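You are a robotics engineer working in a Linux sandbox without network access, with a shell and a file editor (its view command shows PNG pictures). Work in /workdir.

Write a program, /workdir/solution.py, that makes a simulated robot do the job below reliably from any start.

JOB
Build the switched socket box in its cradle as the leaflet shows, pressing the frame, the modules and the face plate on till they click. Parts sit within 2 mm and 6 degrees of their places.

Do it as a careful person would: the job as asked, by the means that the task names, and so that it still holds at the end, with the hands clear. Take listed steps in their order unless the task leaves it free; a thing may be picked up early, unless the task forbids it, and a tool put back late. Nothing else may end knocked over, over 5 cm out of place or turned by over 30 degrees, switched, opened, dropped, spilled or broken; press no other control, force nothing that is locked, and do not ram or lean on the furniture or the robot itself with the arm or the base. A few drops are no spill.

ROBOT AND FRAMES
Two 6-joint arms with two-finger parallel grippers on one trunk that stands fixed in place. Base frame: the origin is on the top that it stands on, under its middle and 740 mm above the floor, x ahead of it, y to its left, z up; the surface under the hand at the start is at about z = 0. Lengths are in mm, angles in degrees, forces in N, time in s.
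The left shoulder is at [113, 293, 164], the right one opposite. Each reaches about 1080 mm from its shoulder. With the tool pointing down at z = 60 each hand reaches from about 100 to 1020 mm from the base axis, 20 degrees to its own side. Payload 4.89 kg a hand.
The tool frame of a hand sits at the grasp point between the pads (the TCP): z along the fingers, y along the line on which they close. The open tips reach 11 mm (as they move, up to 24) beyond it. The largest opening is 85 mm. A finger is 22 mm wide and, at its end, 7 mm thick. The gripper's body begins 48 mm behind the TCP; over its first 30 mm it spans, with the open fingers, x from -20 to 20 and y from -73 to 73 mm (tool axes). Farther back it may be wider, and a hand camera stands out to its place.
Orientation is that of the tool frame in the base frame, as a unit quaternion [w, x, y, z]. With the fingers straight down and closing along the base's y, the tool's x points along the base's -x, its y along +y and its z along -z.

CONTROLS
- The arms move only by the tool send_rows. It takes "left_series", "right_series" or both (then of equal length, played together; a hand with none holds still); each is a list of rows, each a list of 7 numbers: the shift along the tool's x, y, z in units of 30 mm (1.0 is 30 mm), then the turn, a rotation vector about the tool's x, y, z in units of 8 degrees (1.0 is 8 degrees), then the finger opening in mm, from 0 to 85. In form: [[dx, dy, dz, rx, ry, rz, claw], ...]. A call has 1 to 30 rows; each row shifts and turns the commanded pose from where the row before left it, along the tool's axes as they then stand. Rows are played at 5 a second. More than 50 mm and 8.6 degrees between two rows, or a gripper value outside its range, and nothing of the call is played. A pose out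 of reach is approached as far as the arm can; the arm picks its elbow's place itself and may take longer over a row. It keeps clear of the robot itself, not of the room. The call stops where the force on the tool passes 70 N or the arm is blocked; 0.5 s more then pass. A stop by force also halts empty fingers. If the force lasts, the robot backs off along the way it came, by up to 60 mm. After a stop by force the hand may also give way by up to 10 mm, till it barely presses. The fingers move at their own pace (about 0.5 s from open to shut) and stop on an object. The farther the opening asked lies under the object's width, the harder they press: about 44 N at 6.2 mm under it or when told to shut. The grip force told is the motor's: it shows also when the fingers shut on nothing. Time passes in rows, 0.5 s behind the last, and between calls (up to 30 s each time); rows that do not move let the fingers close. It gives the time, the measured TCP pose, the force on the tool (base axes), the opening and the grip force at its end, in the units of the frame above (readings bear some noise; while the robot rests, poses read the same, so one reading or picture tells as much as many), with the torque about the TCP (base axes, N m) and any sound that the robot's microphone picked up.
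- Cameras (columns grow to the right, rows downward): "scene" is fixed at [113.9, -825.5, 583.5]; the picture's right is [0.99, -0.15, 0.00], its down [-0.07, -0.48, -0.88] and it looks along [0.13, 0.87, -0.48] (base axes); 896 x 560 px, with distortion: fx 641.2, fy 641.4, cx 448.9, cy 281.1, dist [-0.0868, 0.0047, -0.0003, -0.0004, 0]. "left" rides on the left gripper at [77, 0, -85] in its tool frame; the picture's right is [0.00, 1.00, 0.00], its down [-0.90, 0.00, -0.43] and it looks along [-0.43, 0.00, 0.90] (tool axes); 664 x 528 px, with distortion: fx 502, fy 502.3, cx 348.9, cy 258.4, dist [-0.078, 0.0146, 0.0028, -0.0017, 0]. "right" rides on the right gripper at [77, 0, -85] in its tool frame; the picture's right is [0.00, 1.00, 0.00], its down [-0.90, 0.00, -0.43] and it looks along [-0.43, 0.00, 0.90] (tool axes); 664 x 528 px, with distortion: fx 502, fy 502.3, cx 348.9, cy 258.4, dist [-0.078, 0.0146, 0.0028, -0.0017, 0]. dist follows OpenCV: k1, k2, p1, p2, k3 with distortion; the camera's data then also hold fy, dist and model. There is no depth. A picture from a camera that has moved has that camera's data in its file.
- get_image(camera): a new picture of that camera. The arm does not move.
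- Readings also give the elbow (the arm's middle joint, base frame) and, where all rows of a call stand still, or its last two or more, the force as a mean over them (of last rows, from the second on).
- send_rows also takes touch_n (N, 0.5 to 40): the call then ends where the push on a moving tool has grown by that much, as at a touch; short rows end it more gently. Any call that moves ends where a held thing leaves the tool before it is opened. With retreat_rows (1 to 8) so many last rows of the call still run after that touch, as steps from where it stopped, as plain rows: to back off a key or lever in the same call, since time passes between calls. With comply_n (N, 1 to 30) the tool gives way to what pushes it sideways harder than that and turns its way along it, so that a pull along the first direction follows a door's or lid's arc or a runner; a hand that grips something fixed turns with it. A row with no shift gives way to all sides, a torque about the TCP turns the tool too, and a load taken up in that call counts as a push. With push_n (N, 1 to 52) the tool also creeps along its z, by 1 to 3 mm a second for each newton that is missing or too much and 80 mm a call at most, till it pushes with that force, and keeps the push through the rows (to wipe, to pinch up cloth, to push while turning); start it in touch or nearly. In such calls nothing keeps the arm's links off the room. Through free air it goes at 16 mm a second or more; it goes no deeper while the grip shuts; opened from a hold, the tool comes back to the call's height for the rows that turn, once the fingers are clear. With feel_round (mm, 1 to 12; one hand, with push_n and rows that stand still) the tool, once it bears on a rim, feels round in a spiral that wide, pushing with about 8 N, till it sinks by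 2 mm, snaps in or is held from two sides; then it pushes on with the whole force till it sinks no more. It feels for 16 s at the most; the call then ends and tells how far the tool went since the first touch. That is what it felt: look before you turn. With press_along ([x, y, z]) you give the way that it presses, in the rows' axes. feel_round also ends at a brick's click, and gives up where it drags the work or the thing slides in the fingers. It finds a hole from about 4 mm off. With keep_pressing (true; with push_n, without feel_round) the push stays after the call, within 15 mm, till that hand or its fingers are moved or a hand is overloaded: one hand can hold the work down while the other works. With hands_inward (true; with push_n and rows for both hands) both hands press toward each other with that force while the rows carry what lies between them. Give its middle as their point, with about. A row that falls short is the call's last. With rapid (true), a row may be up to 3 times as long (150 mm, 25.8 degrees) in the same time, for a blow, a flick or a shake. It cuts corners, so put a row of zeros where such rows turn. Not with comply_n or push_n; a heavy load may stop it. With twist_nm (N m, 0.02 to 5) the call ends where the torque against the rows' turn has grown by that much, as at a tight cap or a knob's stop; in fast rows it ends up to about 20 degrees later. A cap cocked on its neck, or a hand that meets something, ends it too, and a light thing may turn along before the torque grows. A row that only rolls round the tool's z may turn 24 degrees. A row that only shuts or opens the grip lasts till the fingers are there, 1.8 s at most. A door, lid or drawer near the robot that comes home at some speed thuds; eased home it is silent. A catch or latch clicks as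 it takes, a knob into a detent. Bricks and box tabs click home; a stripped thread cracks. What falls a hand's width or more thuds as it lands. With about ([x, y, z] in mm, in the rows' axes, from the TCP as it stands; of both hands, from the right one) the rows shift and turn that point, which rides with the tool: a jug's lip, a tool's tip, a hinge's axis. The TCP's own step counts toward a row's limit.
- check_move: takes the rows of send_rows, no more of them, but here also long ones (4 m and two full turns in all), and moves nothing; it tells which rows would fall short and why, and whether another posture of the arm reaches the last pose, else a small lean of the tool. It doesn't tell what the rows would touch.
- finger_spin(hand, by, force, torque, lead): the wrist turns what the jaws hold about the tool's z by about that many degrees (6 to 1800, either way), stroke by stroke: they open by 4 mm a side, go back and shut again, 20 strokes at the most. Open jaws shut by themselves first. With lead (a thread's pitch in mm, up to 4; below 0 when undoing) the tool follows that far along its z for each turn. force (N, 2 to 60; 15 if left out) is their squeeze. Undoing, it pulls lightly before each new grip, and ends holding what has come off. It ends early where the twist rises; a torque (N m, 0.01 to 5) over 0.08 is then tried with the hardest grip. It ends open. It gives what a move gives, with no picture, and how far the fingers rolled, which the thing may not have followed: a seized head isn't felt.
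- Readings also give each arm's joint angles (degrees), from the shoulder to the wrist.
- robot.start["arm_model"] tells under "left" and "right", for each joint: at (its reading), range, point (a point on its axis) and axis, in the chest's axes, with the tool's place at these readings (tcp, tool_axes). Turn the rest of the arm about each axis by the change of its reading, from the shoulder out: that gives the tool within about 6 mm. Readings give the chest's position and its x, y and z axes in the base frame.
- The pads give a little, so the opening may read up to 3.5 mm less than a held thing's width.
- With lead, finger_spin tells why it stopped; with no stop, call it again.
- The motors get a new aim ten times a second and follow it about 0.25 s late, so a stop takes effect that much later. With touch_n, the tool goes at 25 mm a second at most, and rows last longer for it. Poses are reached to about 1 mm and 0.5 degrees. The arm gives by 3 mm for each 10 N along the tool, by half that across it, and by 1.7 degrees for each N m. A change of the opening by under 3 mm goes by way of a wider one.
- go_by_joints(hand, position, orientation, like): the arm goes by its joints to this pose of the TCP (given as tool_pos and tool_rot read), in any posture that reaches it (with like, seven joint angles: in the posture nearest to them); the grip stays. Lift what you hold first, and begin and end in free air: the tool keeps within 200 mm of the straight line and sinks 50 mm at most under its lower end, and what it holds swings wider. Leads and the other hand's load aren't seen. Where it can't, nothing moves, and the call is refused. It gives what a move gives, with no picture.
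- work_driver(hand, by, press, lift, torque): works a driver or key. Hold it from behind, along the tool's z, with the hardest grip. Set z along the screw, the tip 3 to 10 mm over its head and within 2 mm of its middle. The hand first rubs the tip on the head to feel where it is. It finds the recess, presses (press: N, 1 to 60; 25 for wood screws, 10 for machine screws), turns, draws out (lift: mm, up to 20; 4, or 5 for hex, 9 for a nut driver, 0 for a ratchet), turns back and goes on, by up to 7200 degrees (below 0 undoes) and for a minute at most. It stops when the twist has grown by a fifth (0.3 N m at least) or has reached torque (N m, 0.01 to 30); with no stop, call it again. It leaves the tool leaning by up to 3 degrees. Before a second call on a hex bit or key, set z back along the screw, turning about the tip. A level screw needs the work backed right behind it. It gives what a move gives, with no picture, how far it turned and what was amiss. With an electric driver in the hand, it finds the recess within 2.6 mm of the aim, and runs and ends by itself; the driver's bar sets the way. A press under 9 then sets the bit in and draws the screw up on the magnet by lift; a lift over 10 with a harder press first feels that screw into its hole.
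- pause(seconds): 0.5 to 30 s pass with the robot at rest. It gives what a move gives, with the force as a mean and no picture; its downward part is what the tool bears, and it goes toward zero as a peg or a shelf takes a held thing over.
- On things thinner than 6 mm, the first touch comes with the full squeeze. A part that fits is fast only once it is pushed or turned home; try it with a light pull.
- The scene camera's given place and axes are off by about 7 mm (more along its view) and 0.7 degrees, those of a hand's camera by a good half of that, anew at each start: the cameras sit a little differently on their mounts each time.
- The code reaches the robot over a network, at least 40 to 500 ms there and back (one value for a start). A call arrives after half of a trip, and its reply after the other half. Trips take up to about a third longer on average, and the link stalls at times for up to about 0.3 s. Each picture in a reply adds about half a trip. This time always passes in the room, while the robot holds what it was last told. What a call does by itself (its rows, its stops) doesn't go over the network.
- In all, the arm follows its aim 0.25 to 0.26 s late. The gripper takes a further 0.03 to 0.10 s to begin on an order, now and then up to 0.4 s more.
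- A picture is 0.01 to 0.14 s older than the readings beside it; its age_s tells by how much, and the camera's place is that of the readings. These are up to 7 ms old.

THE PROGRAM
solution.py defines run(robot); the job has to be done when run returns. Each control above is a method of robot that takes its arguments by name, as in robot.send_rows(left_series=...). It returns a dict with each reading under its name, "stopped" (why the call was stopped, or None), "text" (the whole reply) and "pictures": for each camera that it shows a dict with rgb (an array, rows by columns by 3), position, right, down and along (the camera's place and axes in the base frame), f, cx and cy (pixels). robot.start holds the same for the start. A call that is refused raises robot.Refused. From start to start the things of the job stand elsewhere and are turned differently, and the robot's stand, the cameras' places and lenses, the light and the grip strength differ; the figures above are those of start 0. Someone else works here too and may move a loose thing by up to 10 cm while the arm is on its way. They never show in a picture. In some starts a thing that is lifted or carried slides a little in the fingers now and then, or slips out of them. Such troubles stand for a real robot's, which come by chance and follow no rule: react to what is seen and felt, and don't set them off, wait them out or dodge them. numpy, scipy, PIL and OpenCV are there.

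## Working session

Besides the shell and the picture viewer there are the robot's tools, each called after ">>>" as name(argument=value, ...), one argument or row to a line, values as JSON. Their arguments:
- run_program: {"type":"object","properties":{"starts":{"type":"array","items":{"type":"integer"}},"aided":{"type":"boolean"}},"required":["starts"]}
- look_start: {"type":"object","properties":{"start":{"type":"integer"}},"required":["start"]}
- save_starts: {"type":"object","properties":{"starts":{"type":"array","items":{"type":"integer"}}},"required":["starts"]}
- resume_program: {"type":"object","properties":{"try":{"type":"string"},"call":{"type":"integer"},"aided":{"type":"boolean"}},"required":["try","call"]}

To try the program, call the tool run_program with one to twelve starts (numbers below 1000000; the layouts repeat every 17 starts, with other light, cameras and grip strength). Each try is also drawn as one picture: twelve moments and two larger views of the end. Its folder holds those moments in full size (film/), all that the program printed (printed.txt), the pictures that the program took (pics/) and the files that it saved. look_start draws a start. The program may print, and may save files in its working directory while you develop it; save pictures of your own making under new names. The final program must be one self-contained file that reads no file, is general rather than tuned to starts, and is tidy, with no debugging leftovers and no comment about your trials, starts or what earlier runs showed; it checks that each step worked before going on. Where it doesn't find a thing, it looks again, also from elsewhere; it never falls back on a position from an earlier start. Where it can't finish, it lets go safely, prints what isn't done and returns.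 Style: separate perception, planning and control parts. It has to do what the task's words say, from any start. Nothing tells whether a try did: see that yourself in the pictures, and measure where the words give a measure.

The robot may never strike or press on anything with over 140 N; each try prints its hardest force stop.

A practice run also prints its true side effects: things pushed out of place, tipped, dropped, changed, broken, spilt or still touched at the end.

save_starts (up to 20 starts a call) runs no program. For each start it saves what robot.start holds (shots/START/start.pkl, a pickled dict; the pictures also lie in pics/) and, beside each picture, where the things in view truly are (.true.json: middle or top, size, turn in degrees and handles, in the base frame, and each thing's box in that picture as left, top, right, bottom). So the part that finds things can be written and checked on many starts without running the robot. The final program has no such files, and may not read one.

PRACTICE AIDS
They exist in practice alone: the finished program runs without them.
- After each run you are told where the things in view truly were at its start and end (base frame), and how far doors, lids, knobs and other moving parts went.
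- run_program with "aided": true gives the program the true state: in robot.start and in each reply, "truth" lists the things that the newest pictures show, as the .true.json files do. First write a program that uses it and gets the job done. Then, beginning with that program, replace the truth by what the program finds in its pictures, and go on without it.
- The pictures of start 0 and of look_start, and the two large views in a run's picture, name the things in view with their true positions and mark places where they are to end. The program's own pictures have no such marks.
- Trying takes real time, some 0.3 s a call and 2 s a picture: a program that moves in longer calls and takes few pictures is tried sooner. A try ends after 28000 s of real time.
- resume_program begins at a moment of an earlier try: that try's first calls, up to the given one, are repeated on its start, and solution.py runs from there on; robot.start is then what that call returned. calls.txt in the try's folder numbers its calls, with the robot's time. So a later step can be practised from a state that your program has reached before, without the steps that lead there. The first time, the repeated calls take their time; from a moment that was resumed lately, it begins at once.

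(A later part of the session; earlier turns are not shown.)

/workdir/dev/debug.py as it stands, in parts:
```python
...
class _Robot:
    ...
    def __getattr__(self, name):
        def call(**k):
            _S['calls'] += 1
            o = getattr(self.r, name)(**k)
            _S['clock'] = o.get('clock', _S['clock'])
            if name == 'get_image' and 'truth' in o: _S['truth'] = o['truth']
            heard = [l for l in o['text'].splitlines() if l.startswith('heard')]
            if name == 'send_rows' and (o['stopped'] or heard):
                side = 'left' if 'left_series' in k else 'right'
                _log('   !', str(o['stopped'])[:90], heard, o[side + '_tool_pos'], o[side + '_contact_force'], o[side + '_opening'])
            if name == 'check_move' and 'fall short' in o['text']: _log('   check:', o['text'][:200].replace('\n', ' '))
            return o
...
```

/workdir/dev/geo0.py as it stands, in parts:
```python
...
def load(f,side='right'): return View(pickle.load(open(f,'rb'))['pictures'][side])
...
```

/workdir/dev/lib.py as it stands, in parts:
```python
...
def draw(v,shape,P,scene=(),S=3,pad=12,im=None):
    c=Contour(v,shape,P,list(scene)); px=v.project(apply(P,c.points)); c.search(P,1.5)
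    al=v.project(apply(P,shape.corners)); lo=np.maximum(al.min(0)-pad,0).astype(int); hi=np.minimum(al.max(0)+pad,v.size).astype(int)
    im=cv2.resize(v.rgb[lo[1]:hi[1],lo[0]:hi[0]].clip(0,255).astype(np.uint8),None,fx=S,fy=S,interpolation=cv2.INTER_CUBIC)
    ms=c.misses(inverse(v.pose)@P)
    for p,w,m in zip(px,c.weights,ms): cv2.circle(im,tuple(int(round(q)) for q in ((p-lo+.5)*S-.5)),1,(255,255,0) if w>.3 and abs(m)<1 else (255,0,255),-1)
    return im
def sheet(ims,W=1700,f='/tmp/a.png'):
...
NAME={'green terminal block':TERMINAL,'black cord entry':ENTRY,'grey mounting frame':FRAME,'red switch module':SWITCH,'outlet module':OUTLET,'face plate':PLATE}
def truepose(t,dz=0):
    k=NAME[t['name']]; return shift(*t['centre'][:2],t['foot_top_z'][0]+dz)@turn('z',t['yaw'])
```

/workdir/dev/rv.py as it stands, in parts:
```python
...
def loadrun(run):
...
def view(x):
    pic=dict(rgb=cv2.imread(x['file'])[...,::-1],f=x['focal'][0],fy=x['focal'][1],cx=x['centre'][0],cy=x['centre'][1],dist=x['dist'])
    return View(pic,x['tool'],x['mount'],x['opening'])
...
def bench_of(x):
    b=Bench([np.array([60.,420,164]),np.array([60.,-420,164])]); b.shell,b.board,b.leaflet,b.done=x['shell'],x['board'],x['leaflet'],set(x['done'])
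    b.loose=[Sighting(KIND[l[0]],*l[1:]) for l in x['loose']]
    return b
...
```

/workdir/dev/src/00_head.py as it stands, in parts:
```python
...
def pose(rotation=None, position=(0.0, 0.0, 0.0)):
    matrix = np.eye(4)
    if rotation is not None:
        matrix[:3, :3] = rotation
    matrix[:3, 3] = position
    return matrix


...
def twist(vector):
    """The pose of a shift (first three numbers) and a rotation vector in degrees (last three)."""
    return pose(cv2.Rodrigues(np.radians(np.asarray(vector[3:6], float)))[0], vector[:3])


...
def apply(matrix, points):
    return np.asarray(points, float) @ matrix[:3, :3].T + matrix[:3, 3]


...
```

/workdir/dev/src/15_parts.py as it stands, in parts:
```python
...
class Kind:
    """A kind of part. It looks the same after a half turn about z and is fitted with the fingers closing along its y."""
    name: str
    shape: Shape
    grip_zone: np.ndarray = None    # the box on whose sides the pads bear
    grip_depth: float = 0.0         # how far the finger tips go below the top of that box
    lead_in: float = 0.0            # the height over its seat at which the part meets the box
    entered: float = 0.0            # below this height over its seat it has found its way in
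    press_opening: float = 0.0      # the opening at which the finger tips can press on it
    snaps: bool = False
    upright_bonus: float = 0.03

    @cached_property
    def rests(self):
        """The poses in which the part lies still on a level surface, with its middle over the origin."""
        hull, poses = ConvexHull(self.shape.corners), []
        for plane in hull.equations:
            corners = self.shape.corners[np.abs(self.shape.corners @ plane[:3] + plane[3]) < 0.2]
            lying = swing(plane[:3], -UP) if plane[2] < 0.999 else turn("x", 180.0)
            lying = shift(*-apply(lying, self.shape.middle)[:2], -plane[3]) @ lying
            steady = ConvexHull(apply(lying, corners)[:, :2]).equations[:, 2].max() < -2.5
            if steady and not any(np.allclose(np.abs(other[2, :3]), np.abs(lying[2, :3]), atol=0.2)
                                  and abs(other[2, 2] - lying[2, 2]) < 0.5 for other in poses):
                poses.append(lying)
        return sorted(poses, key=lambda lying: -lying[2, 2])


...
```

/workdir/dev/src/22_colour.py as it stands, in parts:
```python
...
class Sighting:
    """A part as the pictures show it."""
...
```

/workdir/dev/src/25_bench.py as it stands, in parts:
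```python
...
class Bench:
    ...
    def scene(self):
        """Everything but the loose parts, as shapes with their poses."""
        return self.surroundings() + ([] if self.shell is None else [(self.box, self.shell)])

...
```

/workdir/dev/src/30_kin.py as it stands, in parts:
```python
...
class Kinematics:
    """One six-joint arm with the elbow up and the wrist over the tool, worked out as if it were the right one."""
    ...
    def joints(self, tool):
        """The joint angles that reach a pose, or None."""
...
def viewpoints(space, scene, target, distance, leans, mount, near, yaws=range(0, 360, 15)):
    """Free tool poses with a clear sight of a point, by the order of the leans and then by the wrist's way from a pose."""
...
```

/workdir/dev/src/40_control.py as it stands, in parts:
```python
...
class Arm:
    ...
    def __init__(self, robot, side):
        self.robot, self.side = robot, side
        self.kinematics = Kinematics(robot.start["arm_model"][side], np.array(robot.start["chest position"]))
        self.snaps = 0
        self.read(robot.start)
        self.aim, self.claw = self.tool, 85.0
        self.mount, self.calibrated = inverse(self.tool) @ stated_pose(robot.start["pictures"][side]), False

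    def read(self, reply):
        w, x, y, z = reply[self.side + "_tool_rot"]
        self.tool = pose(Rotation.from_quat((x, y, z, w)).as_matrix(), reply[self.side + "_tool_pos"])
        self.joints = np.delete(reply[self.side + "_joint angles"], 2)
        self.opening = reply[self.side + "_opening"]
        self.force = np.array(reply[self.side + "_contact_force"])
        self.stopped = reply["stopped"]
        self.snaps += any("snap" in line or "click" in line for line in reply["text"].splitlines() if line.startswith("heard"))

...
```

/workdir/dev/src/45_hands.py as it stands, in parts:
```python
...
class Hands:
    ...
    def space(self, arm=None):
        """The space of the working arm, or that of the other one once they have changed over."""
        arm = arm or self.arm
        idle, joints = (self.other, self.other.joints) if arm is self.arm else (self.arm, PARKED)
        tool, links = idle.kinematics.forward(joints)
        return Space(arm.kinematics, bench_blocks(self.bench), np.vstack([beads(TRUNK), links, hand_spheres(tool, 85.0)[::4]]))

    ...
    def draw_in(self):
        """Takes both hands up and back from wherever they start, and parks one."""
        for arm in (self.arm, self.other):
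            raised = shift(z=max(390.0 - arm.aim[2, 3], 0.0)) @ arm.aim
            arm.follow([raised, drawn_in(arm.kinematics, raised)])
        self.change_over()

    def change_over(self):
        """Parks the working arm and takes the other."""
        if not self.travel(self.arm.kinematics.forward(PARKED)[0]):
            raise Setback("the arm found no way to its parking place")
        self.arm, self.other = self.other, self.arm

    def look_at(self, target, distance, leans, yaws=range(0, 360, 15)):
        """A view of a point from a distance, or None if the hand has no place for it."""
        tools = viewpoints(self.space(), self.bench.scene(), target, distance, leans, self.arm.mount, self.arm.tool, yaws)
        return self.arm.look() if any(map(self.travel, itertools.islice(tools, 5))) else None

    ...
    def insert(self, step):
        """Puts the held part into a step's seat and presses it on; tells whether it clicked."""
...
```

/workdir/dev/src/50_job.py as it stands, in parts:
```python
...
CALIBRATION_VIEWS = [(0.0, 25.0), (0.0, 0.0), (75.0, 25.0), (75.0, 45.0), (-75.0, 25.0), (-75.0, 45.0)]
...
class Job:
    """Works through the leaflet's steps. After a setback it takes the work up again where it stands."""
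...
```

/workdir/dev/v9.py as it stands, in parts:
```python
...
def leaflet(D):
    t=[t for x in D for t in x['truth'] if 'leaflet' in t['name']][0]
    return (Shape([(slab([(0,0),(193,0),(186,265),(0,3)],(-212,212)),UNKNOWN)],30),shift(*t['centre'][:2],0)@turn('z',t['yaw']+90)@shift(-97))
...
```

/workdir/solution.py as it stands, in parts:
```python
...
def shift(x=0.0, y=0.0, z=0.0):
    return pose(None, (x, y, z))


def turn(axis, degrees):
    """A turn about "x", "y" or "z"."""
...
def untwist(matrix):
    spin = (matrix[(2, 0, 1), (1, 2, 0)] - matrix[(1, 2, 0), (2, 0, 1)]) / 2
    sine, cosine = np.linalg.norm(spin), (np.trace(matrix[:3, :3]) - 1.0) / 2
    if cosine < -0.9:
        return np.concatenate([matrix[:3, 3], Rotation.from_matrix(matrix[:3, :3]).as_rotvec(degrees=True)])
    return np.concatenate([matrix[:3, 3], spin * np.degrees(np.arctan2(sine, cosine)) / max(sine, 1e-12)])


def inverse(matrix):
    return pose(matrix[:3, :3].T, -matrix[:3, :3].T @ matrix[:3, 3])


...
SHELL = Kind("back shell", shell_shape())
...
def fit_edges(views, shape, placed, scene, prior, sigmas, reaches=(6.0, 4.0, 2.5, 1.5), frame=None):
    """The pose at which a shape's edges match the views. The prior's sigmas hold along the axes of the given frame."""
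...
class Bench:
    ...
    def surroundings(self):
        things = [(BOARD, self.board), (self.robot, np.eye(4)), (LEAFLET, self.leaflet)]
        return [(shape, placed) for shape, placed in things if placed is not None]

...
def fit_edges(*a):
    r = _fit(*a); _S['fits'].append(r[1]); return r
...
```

```bash
cd /workdir/dev; cat > w1.py <<'E'
from rv import *
R=loadrun('012'); ims=[]
for ns in ((94,97),(110,113),(249,252)):
    vs=[view(R[n]) for n in ns]; b=bench_of(R[ns[0]])
    best=[]
    for tilt in (-10,-5,0,5,10):
      for z in (0,3,6):
        st=b.shell@shift(z=z)@turn('x',tilt)
        P,q=fit_edges(vs,SHELL.shape,st,b.surroundings(),b.shell,np.array([5,5,8,8,8,5.]),(10,6,4,2.5,1.5))
        best.append((q,P))
    q,P=max(best,key=lambda t:t[0])
    print(ns, untwist(inverse(b.shell)@P), q)
    ims+=[draw(v,SHELL.shape,P,b.surroundings(),S=2) for v in vs]
sheet(ims)
E
python3 w1.py; sed -n 478,520p ../runs/010_start5/solution.py | cut -c1-220
```

```text
(94, 97) [-0.4   1.14  4.18  8.93  0.22  0.21] 0.8032371664549898
(110, 113) [-0.57  1.3   4.22  9.01  0.1   0.15] 0.768057202707258
(249, 252) [-0.66  0.65  4.34  8.94 -0.01  0.06] 0.825062704902719
    for d,yaw,lean in ((200,-90,25),(180,-90,45),(200,0,25),(200,0,0),(200,70,25)):
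        if go(a,viewpoint(sh['centre'],d,yaw,lean)): snap(a,'shell')
    parts={}
    for t in T0: parts.setdefault(t['name'],[]).append(t)
    # name, seat, height of top for grip, depth, closing axis yaw, width, entry
    steps=[('green terminal block',shift(0,0,2.5),14.2,7,0,14,6),('black cord entry',shift(-28,-28.8,12),18,7,0,8,18),('black cord entry',shift(28,-28.8,12),18,7,0,8,18),
      ('grey mounting frame',shift(0,0,30),7,5,0,53,8)]+[(n,shift(x,0,19),27,7,0,40,19) for n,x in (('red switch module',-11),('red switch module',11),('outlet module',-33),('outlet module',33))]+[('face plate',shift(0,0
    for name,seat,top,depth,_,w,entry in steps:
        t=parts[name].pop(0); print('==',name)
        for _ in range(2):
            for yaw in (0,-90,90,180):
                if go(a,viewpoint(t['centre'],190,yaw,25)): snap(a,'look '+name); break
            t=min([u for u in last['t'] if u['name']==name],key=lambda u:np.linalg.norm(np.subtract(u['centre'],t['centre'])))
        P=shift(*t['centre'][:2],t['foot_top_z'][0])@turn('z',t['yaw'])
        off=np.sign(seat[0,3])*2.5 if 'module' in name else 0
        for flip in (0,180):
            g=shift(off,0,top-depth+tip_depth(w))@turn('z',90+90)@TOOL_DOWN
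            Pp=P@turn('z',flip)
            g=shift(off,0,top-depth+tip_depth(w))@TOOL_DOWN
            if flip==0: g0=g
            a.claw=min(85,w+16)
            if go(a,shift(z=55)@Pp@g): break
        else: print('cannot'); break
        a.follow([shift(z=15)@Pp@g]); settle(a,shift(z=15)@Pp@g); snap(a,'pregrasp '+name)
        a.follow([shift(z=-15)@a.aim],step=5,touch_n=8); print('  at',untwist(inverse(Pp@g)@a.tool),a.stopped)
        a.set_claw(max(w-8,0)); print('  grip',a.opening,a.grip_force,a.force)
        g=inverse(Pp)@a.tool; g[1,3]=0; g[:3,:3]=TOOL_DOWN[:3,:3]
        a.follow([shift(z=70)@a.aim]); snap(a,'held '+name)
        G=S@seat@g
        if not go(a,shift(z=entry+45)@G): print('cannot carry'); break
        a.follow([shift(z=entry+6)@G]); settle(a,shift(z=entry+3)@G); snap(a,'hover '+name)
        a.follow([shift(z=-entry-6)@a.aim],step=2,touch_n=4)
        print('  touch',untwist(inverse(G)@a.tool),a.force,bool(a.stopped),a.sounds); snap(a,'touch '+name)
        for i in range(14):
            a.follow([shift(z=-1)@a.aim],rest=2)
            ex=[l for l in a.reply['text'].splitlines() if 'click' in l or 'sound' in l or 'mic' in l]
            print('   ',np.round(untwist(inverse(G)@a.tool)[:3],2),a.force,ex, [k for k in a.reply if 'sound' in k])
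            if a.force[2]>(35 if top!=18 and 'term' not in name else 14): break
        snap(a,'pressed '+name)
        a.follow([shift(z=a.force[2]*.3-.5)@a.aim]); a.set_claw(w+8); a.follow([shift(z=60)@a.aim]); a.set_claw(85)
        go(a,viewpoint(sh['centre'],200,0,25)); snap(a,'after '+name)
        print('  now',[(u['centre'],u['yaw'],u['tilt'],u['foot_top_z']) for u in last['t'] if u['name']==name])
        go(a,viewpoint(sh['centre'],190,-90,40)); snap(a,'after '+name)
```

```bash
cd /workdir/runs/012_start2; sed -n '275,453p' log.txt | sed 's/the force on the tool changed by as much as was asked; the//; s/stopped in row/row/' | cut -c1-190
```

```text
 602   718      hold V602 q0.69/0.68 in tool [ 0.2  0.  18.9] pitch0.2 h-90.2 TRUE  err[ 0.3 -0.3  0.4] yaw-90 tilt0
 602   718      shell V602 q0.54 P[283.7 -25.2   9. ] z[0. 0. 1.] h-90.1
 602   718     lined (0.0, 0.0) [ 0.1  0.5 10.   0.   0.1 -0.1]
 603   721      ! row 8 (right hand):   ['heard: snap'] [284.1, -24.9, 61.6] [0.3, 0.2, 1.0] 53.3
 604   723      ! row 6 (right hand):   [] [284.2, -25.1, 61.4] [-1.0, -0.9, 1.4] 53.3
 604   723   let_go 8.0
 605   724    inserted True
 605   724  fetch 4
 605   724   inspect <switch [195.  37.  16.] t0 c0.81 e0.86 s0.9>
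 611   729      examined [V608 V611] <switch [195.  37.  15.] t1 c0.84 e0.90 s1.0 I>h8.1 TRUE  err[0.2 0.  0.1] yaw8 tilt0
 611   729   pick <switch [195.  37.  15.] t1 c0.84 e0.90 s1.0 I> G(w40 g54 [ 2. -0. 43.])
 615   735      part V615 True <switch [195.  37.  15.] t1 c0.88 e0.91 s1.0> h8.0 TRUE  err[0.  0.1 0.2] yaw8 tilt0
 623   744      hold V623 q0.93/0.93 in tool [ 2.8  0.  27.2] pitch0.0 h-172.3 TRUE  err[ 0.2 -0.1  0.6] yaw8 tilt0
 623   744     picked True right 39.9
 623   744  insert 4
 628   751     hold V628 q0.78/0.78 in tool [ 2.8  0.  27.3] pitch0.1 h-90.0 TRUE  err[-0.4 -0.1  0.1] yaw90 tilt1
 634   757      hold V634 q0.79/0.79 in tool [ 2.8  0.  27.3] pitch0.2 h-90.0 TRUE  err[ 0.2 -0.1 -0. ] yaw90 tilt1
 634   757      shell V634 q0.66 P[284.1 -25.1   9.2] z[0. 0. 1.] h-89.8
 635   759     lined (0.0, 0.0) [ 0.4 -0.5 21.2 -0.2 -0.2 -0.2]
 636   762      ! row 10 (right hand):  [] [284.5, -11.0, 75.9] [0.5, 0.1, -0.6] 39.9
 637   764      ! row 10 (right hand):  ['heard: snap'] [283.9, -11.3, 70.7] [0.0, 0.0, 2.0] 39.9
 637   764   let_go 8.0
 638   766    inserted True
 638   766  fetch 5
 638   766   inspect <switch [ 263. -399.   15.] t0 c0.76 e0.88 s0.9>
 645   777      examined [V642 V645] <switch [ 263. -399.   16.] t0 c0.78 e0.80 s1.0 I>h117.3 TRUE  err[-0.1  0.2  0.5] yaw-63 tilt0
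 645   777   pick <switch [ 263. -399.   16.] t0 c0.78 e0.80 s1.0 I> G(w21 g35 [ 0. -4. 38.] rest[0. 0. 1.])
 658   797      part V658 True <switch [ 263. -399.   16.] t0 c0.88 e0.96 s1.0> h117.3 TRUE  err[-0.2  0.2  0.7] yaw-63 tilt0
 664   804      hold V664 q0.66/0.75 in tool [-1.3 -0.  23.7] pitch15.0 h117.3 TRUE  err[ 0.2 -0.6  0.5] yaw-63 tilt0
 664   804     picked True right 21.3
 664   804   lay_down P[ 0.   0.  -0.2] z[0. 0. 1.] h0.0
 669   811      hold V669 q0.68/0.76 in tool [-1.3 -0.  23.7] pitch15.0 h-179.8 TRUE  err[-0.1 -0.3  0.4] yaw0 tilt1
 674   817       ! row 5 (right hand):   [] [154.6, -180.8, 38.8] [0.5, 0.2, 0.6] 21.3
 674   817    let_go 16.0
 675   818   inspect <switch [ 154. -185.   15.] t0 c0.50 e0.50 s1.0>
 681   824      examined [V678 V681] <switch [ 155. -185.   15.] t0 c0.70 e0.69 s1.0 I>h0.4 TRUE  err[-0.5 -0.4  0.3] yaw0 tilt0
 681   824   pick <switch [ 155. -185.   15.] t0 c0.70 e0.69 s1.0 I> G(w40 g54 [ 6.  0. 44.])
 685   835      part V685 True <switch [ 154. -185.   15.] t0 c0.89 e0.82 s1.0> h0.2 TRUE  err[-0.6 -0.4  0.4] yaw0 tilt0
 691   842      hold V691 q0.88/0.88 in tool [ 1.3  0.  29.9] pitch10.2 h0.3 TRUE  err[0.1 0.3 0.4] yaw0 tilt0
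 691   842     picked True right 39.8
 691   842  insert 5
 704   857     hold V704 q0.66/0.67 in tool [ 1.2  0.  29.9] pitch10.1 h-89.7 TRUE  err[-0.2 -0.3  0.4] yaw-90 tilt0
 706   859      hold V706 q0.75/0.74 in tool [ 1.2  0.  29.9] pitch10.2 h-89.7 TRUE  err[ 0.5 -0.  -0.2] yaw-90 tilt0
 706   859      shell V706 q0.66 P[284.4 -25.2   9.1] z[-0.  0.  1.] h-90.0
 706   859     lined (0.0, 0.0) [-0.2  0.1 21.6  0.2  0.1  0.3]
 707   862      ! row 10 (right hand):  [] [284.6, -42.8, 77.7] [-0.3, -0.1, -0.1] 39.8
 708   865      ! row 10 (right hand):  ['heard: snap'] [284.6, -42.3, 72.5] [0.8, 1.2, 1.4] 39.8
 708   865   let_go 8.0
 709   866    inserted True
 709   866  fetch 6
 709   866   inspect <outlet [ 141. -261.   14.] t0 c0.95 e0.85 s1.0>
 715   871      examined [V712 V715] <outlet [ 141. -261.   14.] t0 c0.80 e0.77 s1.0 I>h38.5 TRUE  err[-0.2  0.2 -0. ] yaw39 tilt0
 715   871   change_over
 718   883    calibrate [P[284.4 -25.2   9.1] z[-0.  0.  1.] h-90.0]
 725   897  SETBACK Setback('the back shell could not be measured')
 725   897  fetch 6
 725   897   pick <outlet [ 141. -261.   14.] t0 c0.80 e0.77 s1.0 I> G(w40 g54 [ 2. -0. 43.])
 731   905      part V731 True <outlet [ 142. -264.   13.] t0 c0.78 e0.35 s1.0> h38.7 TRUE  err[ 1.  -3.  -1.2] yaw39 tilt0
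 741   916      hold V741 q0.38/0.55 in tool [-1.1  0.  32.8] pitch1.8 h-141.1 TRUE  err[ 0.3  1.2 -4.3] yaw39 tilt0
 741   916     picked True left 39.9
 741   916  insert 6
 747   925     hold V747 q0.39/0.42 in tool [-1.1  0.  32.8] pitch1.8 h-90.1 TRUE  err[ 0.3  1.1 -4.1] yaw90 tilt1
 753   931      hold V753 q0.42/0.44 in tool [-1.1 -0.  32.8] pitch1.9 h-90.1 TRUE  err[ 0.3  1.2 -3.7] yaw90 tilt1
 753   931      shell V753 q0.35 P[284.4 -25.2   9.1] z[-0.  0.  1.] h-90.0
 753   931     lined (0.0, 0.0) [-0.4 -0.1 21.5  0.1  0.3 -0.1]
 754   934      ! row 8 (left hand):  c [] [285.1, 8.7, 84.2] [0.0, 0.9, -0.8] 39.9
 755   937   let_go 8.0
 757   940    inserted False
 757   940  secure 6
 763   944     shell V763 q0.33 P[284.4 -25.2   9.1] z[-0.  0.  1.] h-90.0
 763   944     state 6 [V760 V763] ASTRAY <outlet [287.   5.  39.] t1 c-0.01 e0.59 s0.7> <outlet [287.   5.  39.] t1 c-0.01 e0.60 s0.7> [ 2.7  2.9 -2.4  0.  -1.   0. ]
 763   944  SETBACK Setback('the outlet is not in its place')
 763   944  fetch 6
 763   944   inspect <outlet [410. -72.  23.] t0 c0.90 e0.87 s1.0>
 769   953      examined [V766 V769] <outlet [408. -76.  19.] t1 c0.68 e0.56 s1.0 I>h23.0 TRUE  err[-1.5 -3.7 -3.6] yaw23 tilt0
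 769   953   pick <outlet [408. -76.  19.] t1 c0.68 e0.56 s1.0 I> G(w40 g54 [ 2. -0. 43.])
 775   965      part V775 True <outlet [411. -75.  18.] t0 c0.90 e0.93 s1.0> h23.0 TRUE  err[ 1.1 -2.7 -4.7] yaw23 tilt0
 788   979      hold V788 q0.45/0.58 in tool [ 2.1  0.  29.5] pitch2.1 h-156.8 TRUE  err[ 0.7  0.7 -4.8] yaw23 tilt0
 788   979     picked True left 39.9
 788   979  insert 6
 796   988     hold V796 q0.41/0.44 in tool [ 2.1  0.  29.5] pitch2.1 h-90.3 TRUE  err[ 0.3  0.8 -4.7] yaw89 tilt2
 797   990       ! row 5 (left hand):  c ['heard: snap'] [284.1, 10.1, 94.9] [0.0, -0.6, 0.9] 39.9
 799   991      hold V799 q0.38/0.40 in tool [ 2.1  0.  29.5] pitch2.1 h-89.9 TRUE  err[-0.1  1.  -4.4] yaw90 tilt1
 799   991      shell V799 q0.19 P[284.4 -25.2   9.1] z[-0.  0.  1.] h-90.0
 800   993       ! row 3 (left hand):  c [] [284.8, 11.0, 94.4] [-0.5, 0.6, 1.2] 39.9
 802   994      hold V802 q0.39/0.42 in tool [ 2.1  0.  29.5] pitch2.1 h-89.9 TRUE  err[-0.3  0.8 -4.5] yaw90 tilt1
 802   994      shell V802 q0.21 P[284.4 -25.2   9.1] z[-0.  0.  1.] h-90.0
 803   996       ! row 3 (left hand):  c [] [284.6, 11.0, 94.4] [-0.1, -0.3, 1.0] 39.9
 805   997      hold V805 q0.39/0.42 in tool [ 2.1  0.  29.5] pitch2.1 h-89.9 TRUE  err[-0.4  0.8 -4.7] yaw90 tilt1
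 805   997      shell V805 q0.20 P[284.4 -25.2   9.1] z[-0.  0.  1.] h-90.0
 810  1003     lined (0.0, 0.0) [ 0.6 -0.  21.8 -0.2  0.   0. ]
 811  1004      ! row 2 (left hand):  c [] [284.4, 10.2, 93.2] [0.7, -0.4, 2.4] 39.9
 812  1006      ! row 7 (left hand):  c [] [283.9, 10.2, 93.3] [-0.9, -0.8, 3.2] 39.9
 812  1006   let_go 8.0
 813  1007    inserted True
 813  1007  fetch 7
 813  1007   inspect <outlet [ 541. -171.   19.] t81 c0.68 e0.37 s0.7>
 819  1013      examined [V816 V819]
 819  1013   inspect <outlet [ 58.   8. 113.] t83 c0.66 e0.21 s0.6>
 823  1018        check: left hand would fall short: row 4, 5, 6, 7, 8, 9, 10, 11, 12, 13, 14, 15, 16, 17, 18, 19, 20, 21, 22, 23, 24, 25, 26, 27, 28, 29, 30 (row 4: the arm would meet the r
 824  1018        check: left hand would fall short: row 4, 5, 6, 7, 8, 9, 10, 11, 12, 13, 14, 15, 16, 17, 18, 19, 20, 21, 22, 23, 24, 25, 26, 27, 28, 29, 30 (row 4: the arm would meet the r
 828  1030      examined [V822 V828] <outlet [ 64.  -1. 105.] t156 c0.57 e0.19 s0.9 I>h0.7 TRUE black cord entry!! err[-190.7   -3.2   75.3] yaw-90 tilt0
 828  1030   pick <outlet [ 64.  -1. 105.] t156 c0.57 e0.19 s0.9 I> G(w40 g54 [15.  0. 12.] rest[1. 0. 0.])
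 841  1050      part V841 False <outlet [ 64.  -1. 105.] t156 c0.00 e0.04 s0.0> h0.7 TRUE black cord entry!! err[-190.7   -3.2   75.3] yaw-90 tilt0
 841  1050  SETBACK Setback('the outlet no longer lies where it was seen')
 841  1050  fetch 7
 841  1050   inspect <outlet [ 64.  -1. 105.] t156 c0.57 e0.19 s0.9>
 847  1055      examined [V844 V847]
 847  1055   inspect <outlet [426.  34.  28.] t81 c0.40 e0.42 s0.3>
 853  1063      examined [V850 V853]
 853  1063   inspect <outlet [ 32. -87.  10.] t83 c0.55 e0.13 s0.6>
 860  1077      examined [V857 V860]
 860  1077   inspect <outlet [119. 284.  10.] t83 c0.51 e0.55 s0.3>
 867  1091      examined [V864 V867]
 867  1091   inspect <outlet [ 547. -162.   10.] t83 c0.51 e0.41 s0.3>
 873  1101      examined [V870 V873]
 873  1101   inspect <outlet [345. 137.  29.] t83 c0.48 e0.27 s0.3>
 879  1108      examined [V876 V879]
 882  1115     sought <outlet [428. 252.  19.] t83 c0.54 e0.05 s0.4>
 882  1115   inspect <outlet [428. 252.  19.] t83 c0.54 e0.05 s0.4>
 888  1122      examined [V885 V888]
 891  1126     sought <outlet [509. 366.  10.] t83 c0.49 e0.24 s0.5>
 891  1126   inspect <outlet [509. 366.  10.] t83 c0.49 e0.24 s0.5>
 897  1133      examined [V894 V897]
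 897  1133   inspect <outlet [531. 467.  19.] t81 c0.40 e0.18 s0.9>
 903  1141      examined [V900 V903] <outlet [532. 471.   5.] t8 c0.42 e0.31 s1.0 I>h88.2 TRUE  err[247.8 463.6 -36.6] yaw90 tilt0
 903  1141   pick <outlet [532. 471.   5.] t8 c0.42 e0.31 s1.0 I> G(w40 g54 [-2.  0. 43.])
 914  1159      part V914 False <outlet [532. 470.   6.] t8 c0.42 e0.25 s1.0> h88.2 TRUE  err[247.8 463.6 -36.6] yaw90 tilt0
 914  1159  SETBACK Setback('the outlet no longer lies where it was seen')
 914  1159  fetch 7
 914  1159   inspect <outlet [509. 541.  13.] t0 c0.58 e0.29 s1.0>
 920  1164      examined [V917 V920] <outlet [511. 545.   7.] t5 c0.49 e0.28 s1.0 I>h89.9 TRUE  err[226.9 537.7 -34.8] yaw90 tilt0
 920  1164   pick <outlet [511. 545.   7.] t5 c0.49 e0.28 s1.0 I> G(w40 g54 [-2.  0. 43.])
 931  1182      part V931 False <outlet [512. 547.   7.] t5 c0.61 e0.25 s1.0> h89.9 TRUE  err[226.9 537.7 -34.8] yaw90 tilt0
 931  1182  SETBACK Setback('the outlet no longer lies where it was seen')
 931  1182  fetch 7
 931  1182   inspect <outlet [511. 545.   7.] t5 c0.49 e0.28 s1.0>
 937  1187      examined [V934 V937] <outlet [513. 550.  13.] t0 c0.40 e0.28 s1.0 I>h90.3 TRUE  err[228.6 543.  -28.8] yaw90 tilt0
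 937  1187   pick <outlet [513. 550.  13.] t0 c0.40 e0.28 s1.0 I> G(w40 g54 [-2.  0. 43.])
 941  1195      part V941 False <outlet [512. 551.  13.] t0 c0.60 e0.24 s1.0> h90.3 TRUE  err[228.6 543.  -28.8] yaw90 tilt0
 941  1195  SETBACK Setback('the outlet no longer lies where it was seen')
 941  1195  fetch 7
 941  1195   inspect <outlet [532. 471.   5.] t8 c0.42 e0.31 s1.0>
 947  1200      examined [V944 V947] <outlet [531. 469.   9.] t19 c0.46 e0.24 s1.0 I>h92.5 TRUE  err[247.3 462.  -33.3] yaw90 tilt0
 947  1200   pick <outlet [531. 469.   9.] t19 c0.46 e0.24 s1.0 I> G(w40 g54 [-2.  0. 43.])
 960  1219      part V960 False <outlet [532. 473.   8.] t19 c0.22 e0.17 s1.0> h92.5 TRUE  err[247.3 462.  -33.3] yaw90 tilt0
 960  1219  SETBACK Setback('the outlet no longer lies where it was seen')
 960  1219  fetch 7
 960  1219   inspect <outlet [514. 547.  13.] t0 c0.59 e0.16 s1.0>
 966  1224      examined [V963 V966] <outlet [512. 550.  14.] t0 c0.43 e0.28 s1.0 I>h88.9 TRUE  err[228.2 543.3 -28.4] yaw90 tilt0
 966  1224   pick <outlet [512. 550.  14.] t0 c0.43 e0.28 s1.0 I> G(w40 g54 [-2.  0. 43.])
 979  1244      part V979 False <outlet [512. 551.  13.] t0 c0.60 e0.21 s1.0> h88.9 TRUE  err[228.2 543.3 -28.4] yaw90 tilt0
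 979  1244  SETBACK Setback('the outlet no longer lies where it was seen')
 979  1244  fetch 7
 979  1244   inspect <outlet [512. 550.  14.] t0 c0.43 e0.28 s1.0>
 985  1249      examined [V982 V985] <outlet [512. 549.  12.] t0 c0.47 e0.28 s1.0 I>h90.7 TRUE  err[228.  542.1 -30.3] yaw90 tilt0
 985  1249   pick <outlet [512. 549.  12.] t0 c0.47 e0.28 s1.0 I> G(w40 g54 [-2.  0. 43.])
 991  1259      part V991 True <outlet [511. 550.  11.] t0 c0.61 e0.31 s1.0> h89.7 TRUE  err[227.5 542.8 -30.8] yaw90 tilt0
 999  1270  SETBACK Setback('the fingers did not close on the outlet')
 999  1270  fetch 7
 999  1270   inspect <outlet [511. 550.  11.] t0 c0.47 e0.28 s1.0>
1005  1274      examined [V1002 V1005] <outlet [511. 546.   6.] t6 c0.50 e0.30 s1.0 I>h88.8 TRUE  err[226.7 539.  -35.6] yaw90 tilt0
1005  1274   pick <outlet [511. 546.   6.] t6 c0.50 e0.30 s1.0 I> G(w40 g54 [-2.  0. 43.])
1018  1296      part V1018 True <outlet [512. 546.   7.] t5 c0.60 e0.32 s1.0> h89.0 TRUE  err[227.7 539.3 -35.4] yaw90 tilt0
1027  1308  SETBACK Setback('the fingers did not close on the outlet')
1027  1308  fetch 7
1027  1308   inspect <outlet [512. 546.   7.] t5 c0.50 e0.30 s1.0>
1033  1312      examined [V1030 V1033] <outlet [503. 546.   5.] t3 c0.51 e0.32 s1.0 I>h88.8 TRUE  err[219.2 538.9 -37.3] yaw90 tilt0
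1033  1312   pick <outlet [503. 546.   5.] t3 c0.51 e0.32 s1.0 I> G(w40 g54 [-2.  0. 43.])
1038  1324      part V1038 False <outlet [503. 547.   5.] t3 c0.62 e0.27 s1.0> h88.8 TRUE  err[219.2 538.9 -37.3] yaw90 tilt0
1038  1324  SETBACK Setback('the outlet no longer lies where it was seen')
1038  1324  fetch 7
1038  1324   inspect <outlet [503. 546.   5.] t3 c0.51 e0.32 s1.0>
1044  1330      examined [V1041 V1044] <outlet [503. 551.  13.] t0 c0.40 e0.23 s1.0 I>h89.8 TRUE  err[219.5 544.1 -29.1] yaw90 tilt0
1044  1330   pick <outlet [503. 551.  13.] t0 c0.40 e0.23 s1.0 I> G(w40 g54 [-2.  0. 43.])
1051  1344      part V1051 False <outlet [503. 551.  13.] t0 c0.61 e0.24 s1.0> h89.8 TRUE  err[219.5 544.1 -29.1] yaw90 tilt0
1051  1344  SETBACK Setback('the outlet no longer lies where it was seen')
1051  1344  withdraw
1053  1347  END cpu 294 real 2304
```

```bash
cd /workdir/dev; python3 rv.py 012 816 828 900 917 857 864
```

```text
(no output)
```

View /tmp/a.png

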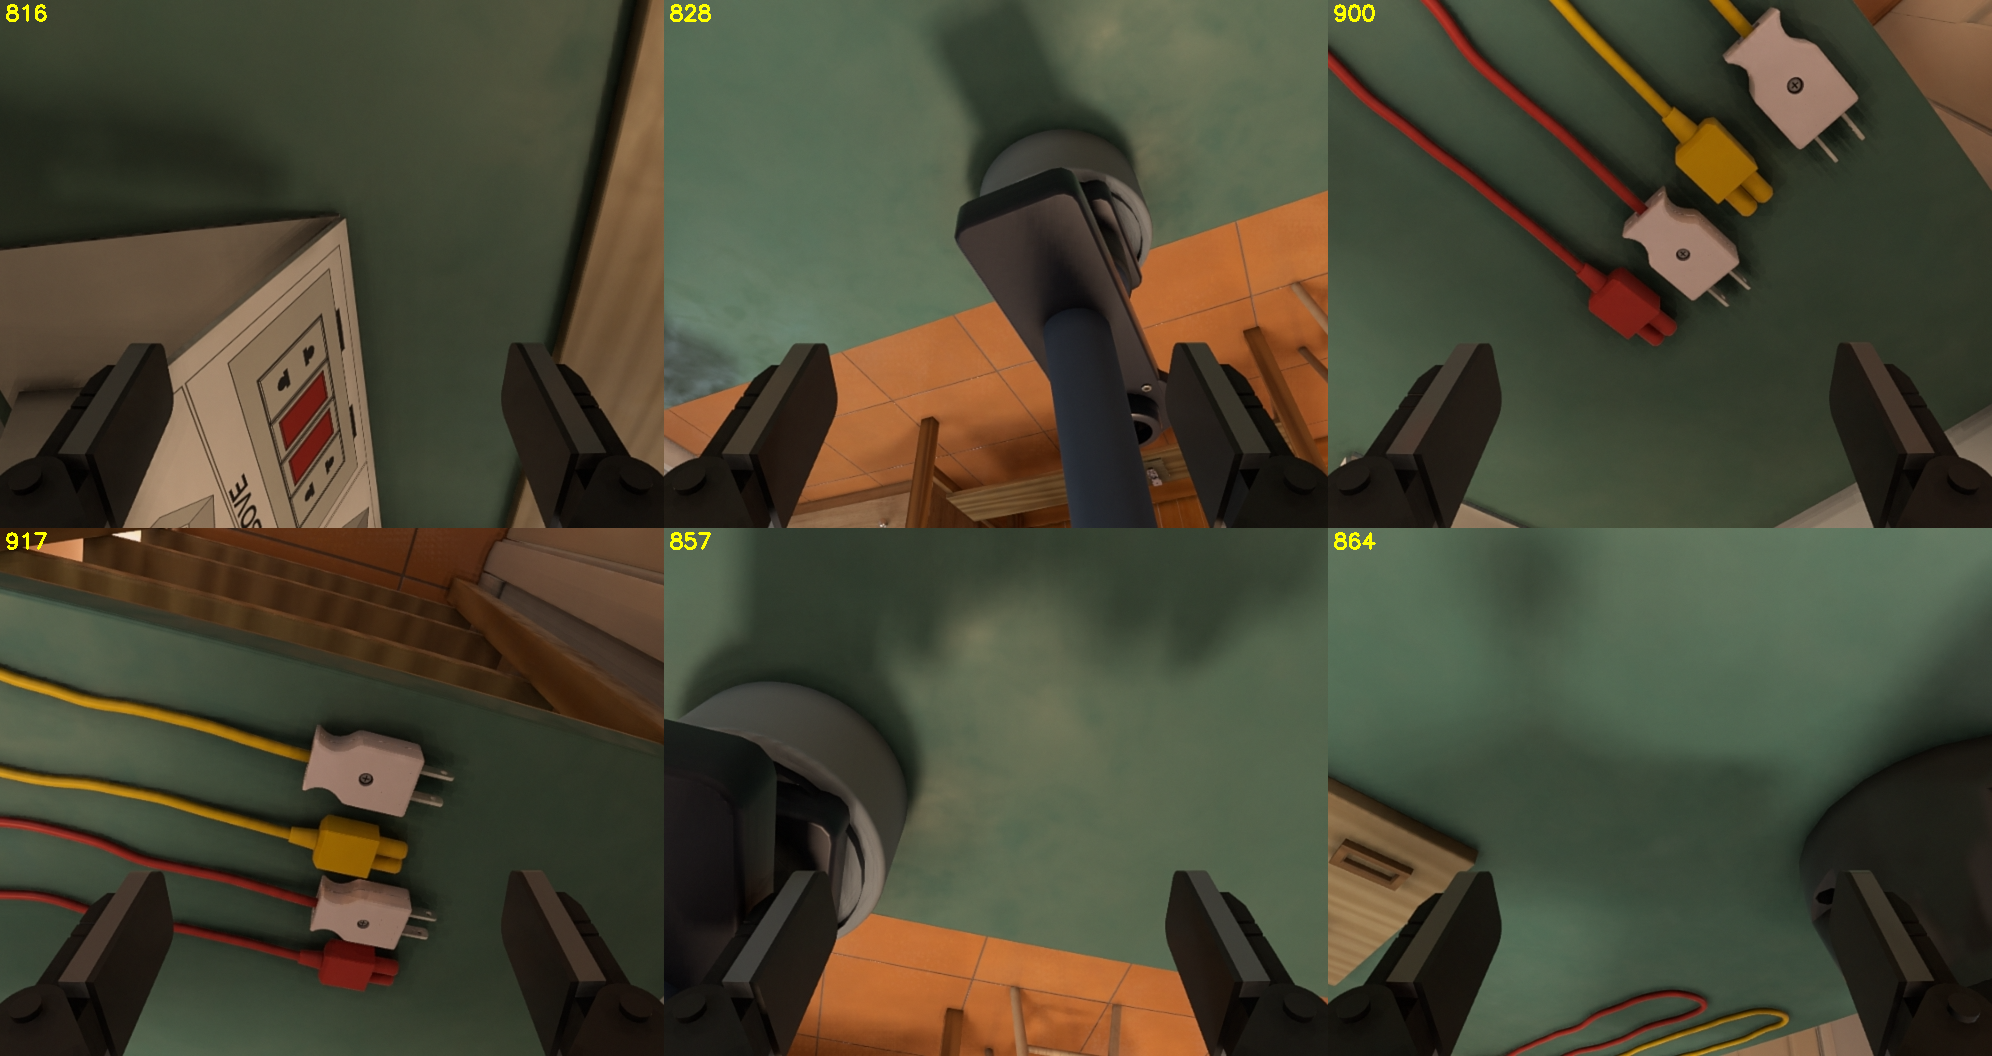

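```bash
cd /workdir/dev; cat stub.py | head -60; python3 - <<'E'
from rv import *
R=loadrun('012')
print([ (n,R[n]['side']) for n in R if 712<=n<=731])
E
```

```text
import pickle
def stated_pose(p):
    u,_,v=np.linalg.svd(np.array([p['right'],p['down'],p['along']]).T); return pose(u@v,p['position'])
def View(*a): return a
def run(robot):
    arms={s:Arm(robot,s) for s in ('left','right')}
    data=[]; truth={}
    def note(o):
        for t in o.get('truth',[]):
            k=t['name']; L=truth.setdefault(k,[])
            if not any(np.linalg.norm(np.subtract(u['centre'],t['centre']))<5 for u in L): L.append(t)
    note(robot.start)
    def space(a):
        o=arms['left' if a.side=='right' else 'right']
        bl=[Block(shift(500+(truth['socket work board'][0]['centre'][0]+385 if 'socket work board' in truth else 610),0,0),np.array([500,2000,2000.]))]
        if 'socket leaflet' in truth:
            t=truth['socket leaflet'][0]; bl.append(Block(shift(*t['centre'][:2],0)@turn('z',t['yaw']+90)@shift(-97)@turn('y',35)@shift(60,0,160),np.array([60,215,165.])))
        return Space(a.kinematics,bl+[Block(shift(0,0,0),np.array([2000,2000,42.]))],np.vstack([beads(TRUNK),o.spheres()]))
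    def go(a,goal):
        sp=space(a)
        if not sp.allows(goal,85): return False
        for path in routes(sp,a.aim,goal,85):
            if a.reaches(path):
                ok=a.follow(path)
                if not ok: print('short',a.side,a.stopped,a.tool[:3,3],goal[:3,3])
                return ok
            return False; print('check says no',a.side,np.round(goal[:3,3]),robot.check_move(**{a.side+'_series':a.rows(subdivide([a.aim]+path,200,30)[-30:])})['text'] if 0 else '')
        print('no route',a.side,np.round(goal[:3,3])); return False
    def snap(a,tag):
        o=robot.get_image(camera=a.side); note(o)
        data.append(dict(tag=tag,side=a.side,pic=o['pictures'][a.side],truth=o['truth'],tool=a.tool,opening=a.opening,joints=a.reply[a.side+'_joint angles']))
        data[-1]['pic']={k:v for k,v in data[-1]['pic'].items()}
    def park(a):
        print('park',go(a,a.kinematics.forward(np.array([-120,-5,90,85,90,-30.]))[0]),robot.start['clock'],a.reply['clock'])
    for a in arms.values(): a.follow([shift(z=380-a.aim[2,3])@a.aim,shift(x=min(0,420-a.aim[0,3]),z=380-a.aim[2,3])@a.aim])
    done=[]
    park(arms['left'])
    for side,sg in (('right',1),('left',-1)):
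        a=arms[side]
        for y in (-170,0,170,260):
            if go(a,viewpoint((235,sg*(y+59)-20,0),424,90*sg,8)): snap(a,'survey')
            else: print('survey failed',side,y)
        sh=np.array(truth['socket back shell'][0]['centre'])
        for d,yaw,lean in ((200,90*sg,25),(180,90*sg,45),(200,0,25),(200,0,0),(200,170*sg,25),(200,-70*sg,25)):
            if go(a,viewpoint(sh,d,yaw,lean)): snap(a,'shell')
            else: print('calib failed',side,yaw,lean)
        for k in list(truth):
            if not any(w in k for w in ('module','cord','terminal','frame','plate')): continue
            for t in list(truth[k]):
                c=np.array(t['centre'])
                if any(t is u for u in done) or (side=='right' and c[1]<sh[1]): continue
                n=0; yaws=np.random.RandomState(int(abs(c[0]*c[1]))).uniform(-180,180,30); last=None
                for yaw,lean in itertools.product(yaws,(25,45)):
                    if last is not None and abs(wrap(yaw-last))<60: continue
                    if go(a,viewpoint(c,200 if t['size'][0]>100 else 175,yaw,lean)): snap(a,k); n+=1; last=yaw
                    if n==2: break
                if n: done.append(t)
                if n<2: print('views',side,k,c,n)
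        if side=='right': park(a)
[(712, 'right'), (715, 'right'), (722, 'left'), (725, 'left'), (731, 'left')]
```

```bash
cd /workdir/dev; cat > fake.py <<'E'
from rv import *
import json
class Fake:
    """kinematics only"""
    class Refused(Exception): pass
    def __init__(s,start):
        s.start=pickle.load(open('/workdir/shots/%d/start.pkl'%start,'rb')); s.calls=0; s.rows=0
        s.state={k:v for k,v in s.start.items() if k!='pictures'}
        s.kin={k:Kinematics(s.start['arm_model'][k],np.array(s.start['chest position'])) for k in ('left','right')}
        s.tool={}
        for k in s.kin:
            w,x,y,z=s.start[k+'_tool_rot']; s.tool[k]=pose(Rotation.from_quat((x,y,z,w)).as_matrix(),s.start[k+'_tool_pos'])
    def send_rows(s,**kw):
        s.calls+=1
        for k in s.kin:
            for r in kw.get(k+'_series',[]):
                s.rows+=1
                s.tool[k]=s.tool[k]@twist(np.r_[np.array(r[:3])*30,np.array(r[3:6])*8]); s.state[k+'_opening']=r[6]
            x,y,z,w=Rotation.from_matrix(s.tool[k][:3,:3]).as_quat(); s.state[k+'_tool_rot']=[w,x,y,z]; s.state[k+'_tool_pos']=s.tool[k][:3,3]
            j=s.kin[k].joints(s.tool[k])
            if j is not None: s.state[k+'_joint angles']=np.insert(j,2,0)
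        return dict(s.state,stopped=None,text='')
    def check_move(s,**kw): return dict(text='ok')
    def get_image(s,camera): return dict(pictures=s.start['pictures'])
def truth(start):
    T={}
    for f in glob.glob('/workdir/shots/%d/pics/*.true.json'%start):
        d=json.load(open(f))
        for t in (d if isinstance(d,list) else d.get('things',d.get('truth'))):
            L=T.setdefault(t['name'],[])
            if not any(np.linalg.norm(np.subtract(u['centre'],t['centre']))<3 for u in L): L.append(t)
    return T
def setup(start):
    r=Fake(start); j=Job(r); T=truth(start); b=j.bench; j.hands.draw_in()
    c=T['socket back shell'][0]['centre']; b.shell=b.board=shift(c[0],c[1],9)@turn('z',-90)
    t=T['socket leaflet'][0]; b.leaflet=shift(*t['centre'][:2],0)@turn('z',t['yaw']+90)@shift(-97)
    b.loose=[Sighting(NAME[n],truepose(t),.9,.9,1,200,True) for n in NAME for t in T.get(n,[])]
    return r,j,T
E
cat > w2.py <<'E'
from fake import *
for st in range(17):
    r,j,T=setup(st); b=j.bench; out=''
    for _ in range(2):
        target=apply(b.shell,SHELL.shape.middle); out+=' '+j.hands.arm.side
        for yaw,lean in CALIBRATION_VIEWS:
            n=len(list(viewpoints(j.hands.space(),b.scene(),target,205,(lean,),j.hands.arm.mount,j.hands.arm.tool,(yaw,yaw-15,yaw+15))))
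            v=j.hands.look_at(target,205.0,(lean,),(yaw,yaw-15,yaw+15))
            out+=' %d%s'%(n,'+' if v else '-')
        j.hands.change_over()
    print(st,b.shell[:2,3],b.leaflet[:2,3],len(b.loose),out)
E
python3 w2.py
```

```text
Traceback (most recent call last):
  File "/workdir/dev/w2.py", line 3, in <module>
    r,j,T=setup(st); b=j.bench; out=''
          ~~~~~^^^^
  File "/workdir/dev/fake.py", line 35, in setup
    c=T['socket back shell'][0]['centre']; b.shell=b.board=shift(c[0],c[1],9)@turn('z',-90)
      ~^^^^^^^^^^^^^^^^^^^^^
KeyError: 'socket back shell'
```

```bash
cd /workdir/dev; python3 - <<'E'
from fake import *
for st in range(17):
    T=truth(st); print(st,{k:len(v) for k,v in T.items()})
print(T['socket work board'],T['socket leaflet'])
E
```

```text
0 {'green terminal block': 1, 'black cord entry': 2, 'grey mounting frame': 1, 'outlet module': 2, 'red switch module': 2, 'face plate': 1, 'socket leaflet': 1, 'red connector': 1, 'red lead plug': 1, 'yellow connector': 1, 'yellow lead plug': 1, 'red lead': 1, 'yellow lead': 1}
1 {'green terminal block': 1, 'black cord entry': 1, 'grey mounting frame': 1, 'outlet module': 2, 'red switch module': 2, 'face plate': 1, 'socket leaflet': 1, 'blue lead plug': 1, 'blue connector': 1, 'green lead plug': 1, 'green connector': 1, 'red connector': 1, 'blue lead': 1, 'red lead plug': 1}
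2 {'green terminal block': 1, 'black cord entry': 2, 'grey mounting frame': 1, 'outlet module': 2, 'red switch module': 2, 'face plate': 1, 'socket leaflet': 1, 'blue lead plug': 1, 'blue connector': 1, 'red connector': 1, 'socket work board': 1, 'green lead plug': 1, 'blue lead': 1}
3 {'green terminal block': 1, 'black cord entry': 2, 'grey mounting frame': 1, 'red switch module': 2, 'outlet module': 1, 'face plate': 1, 'socket leaflet': 1, 'socket work board': 1, 'blue lead': 1, 'socket back shell': 1, 'green lead': 1, 'blue lead plug': 1, 'blue connector': 1, 'green lead plug': 1}
4 {'green terminal block': 1, 'black cord entry': 2, 'grey mounting frame': 1, 'outlet module': 2, 'red switch module': 2, 'face plate': 1, 'socket leaflet': 1, 'blue lead plug': 1, 'blue connector': 1, 'socket work board': 1, 'green lead plug': 1, 'blue lead': 1, 'socket back shell': 1}
5 {'green terminal block': 1, 'black cord entry': 2, 'grey mounting frame': 1, 'outlet module': 2, 'red switch module': 2, 'face plate': 1, 'socket leaflet': 1, 'socket work board': 1, 'blue lead plug': 1, 'socket back shell': 1, 'blue connector': 1, 'blue lead': 1, 'green lead plug': 1}
6 {'green terminal block': 1, 'black cord entry': 2, 'grey mounting frame': 1, 'outlet module': 2, 'red switch module': 1, 'face plate': 1, 'socket leaflet': 1, 'blue lead': 1, 'socket back shell': 1, 'socket work board': 1, 'blue lead plug': 1, 'blue connector': 1, 'green lead': 1, 'green lead plug': 1}
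7 {'green terminal block': 1, 'black cord entry': 2, 'grey mounting frame': 1, 'outlet module': 2, 'red switch module': 2, 'face plate': 1, 'socket leaflet': 1, 'socket work board': 1, 'socket back shell': 1, 'red connector': 1, 'blue lead plug': 1, 'red lead plug': 1, 'red lead': 1}
8 {'green terminal block': 1, 'black cord entry': 2, 'grey mounting frame': 1, 'outlet module': 2, 'red switch module': 2, 'face plate': 1, 'socket leaflet': 1, 'blue lead plug': 1, 'blue connector': 1, 'green lead plug': 1, 'green connector': 1, 'black lead plug': 1, 'black connector': 1}
9 {'green terminal block': 1, 'black cord entry': 2, 'grey mounting frame': 1, 'outlet module': 2, 'red switch module': 2, 'face plate': 1, 'socket leaflet': 1, 'blue lead plug': 1, 'socket work board': 1, 'blue connector': 1, 'green lead plug': 1, 'socket back shell': 1, 'blue lead': 1}
10 {'green terminal block': 1, 'black cord entry': 1, 'grey mounting frame': 1, 'outlet module': 2, 'red switch module': 2, 'face plate': 1, 'socket leaflet': 1, 'red connector': 1, 'red lead plug': 1, 'yellow connector': 1, 'blue lead plug': 1, 'red lead': 1, 'yellow lead plug': 1, 'blue connector': 1}
11 {'green terminal block': 1, 'black cord entry': 1, 'grey mounting frame': 1, 'red switch module': 2, 'outlet module': 1, 'face plate': 1, 'socket leaflet': 1, 'blue lead plug': 1, 'blue connector': 1, 'green lead plug': 1, 'green connector': 1, 'black lead plug': 1, 'black connector': 1, 'blue lead': 1, 'green lead': 1}
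12 {'black cord entry': 2, 'grey mounting frame': 1, 'outlet module': 2, 'red switch module': 2, 'face plate': 1, 'socket leaflet': 1, 'red connector': 1, 'blue lead plug': 1, 'red lead plug': 1, 'blue connector': 1, 'socket work board': 1, 'socket back shell': 1, 'blue lead': 1}
13 {'green terminal block': 1, 'black cord entry': 2, 'grey mounting frame': 1, 'outlet module': 1, 'red switch module': 1, 'face plate': 1, 'green lead plug': 1, 'blue connector': 1, 'green connector': 1, 'blue lead plug': 1, 'black lead plug': 1, 'blue lead': 1, 'green lead': 1, 'black lead': 1, 'black connector': 1}
14 {'green terminal block': 1, 'black cord entry': 2, 'grey mounting frame': 1, 'outlet module': 2, 'red switch module': 2, 'face plate': 1, 'socket leaflet': 1, 'socket work board': 1, 'socket back shell': 1, 'blue lead plug': 1, 'blue lead': 1, 'blue connector': 1, 'green lead plug': 1}
15 {'green terminal block': 1, 'black cord entry': 1, 'grey mounting frame': 1, 'outlet module': 2, 'red switch module': 2, 'face plate': 1, 'socket leaflet': 1, 'red connector': 1, 'red lead plug': 1, 'yellow connector': 1, 'yellow lead plug': 1, 'red lead': 1, 'socket work board': 1, 'socket back shell': 1}
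16 {'green terminal block': 1, 'black cord entry': 2, 'grey mounting frame': 1, 'outlet module': 2, 'red switch module': 2, 'face plate': 1, 'socket leaflet': 1, 'green lead plug': 1, 'blue connector': 1, 'green connector': 1, 'blue lead plug': 1, 'socket work board': 1, 'blue lead': 1}
[{'name': 'socket work board', 'centre': [280.0, -125.0, 10.0], 'size': [560.0, 210.0, 19.0], 'yaw': -90.0, 'tilt': 0, 'foot_top_z': [0.0, 19.0], 'box': [242, 156, 485, 449]}] [{'name': 'socket leaflet', 'centre': [564.0, -126.0, 133.0], 'size': [420.0, 193.0, 265.0], 'yaw': -91.0, 'tilt': 0, 'foot_top_z': [0.0, 265.0], 'box': [2, 31, 308, 369]}]
```

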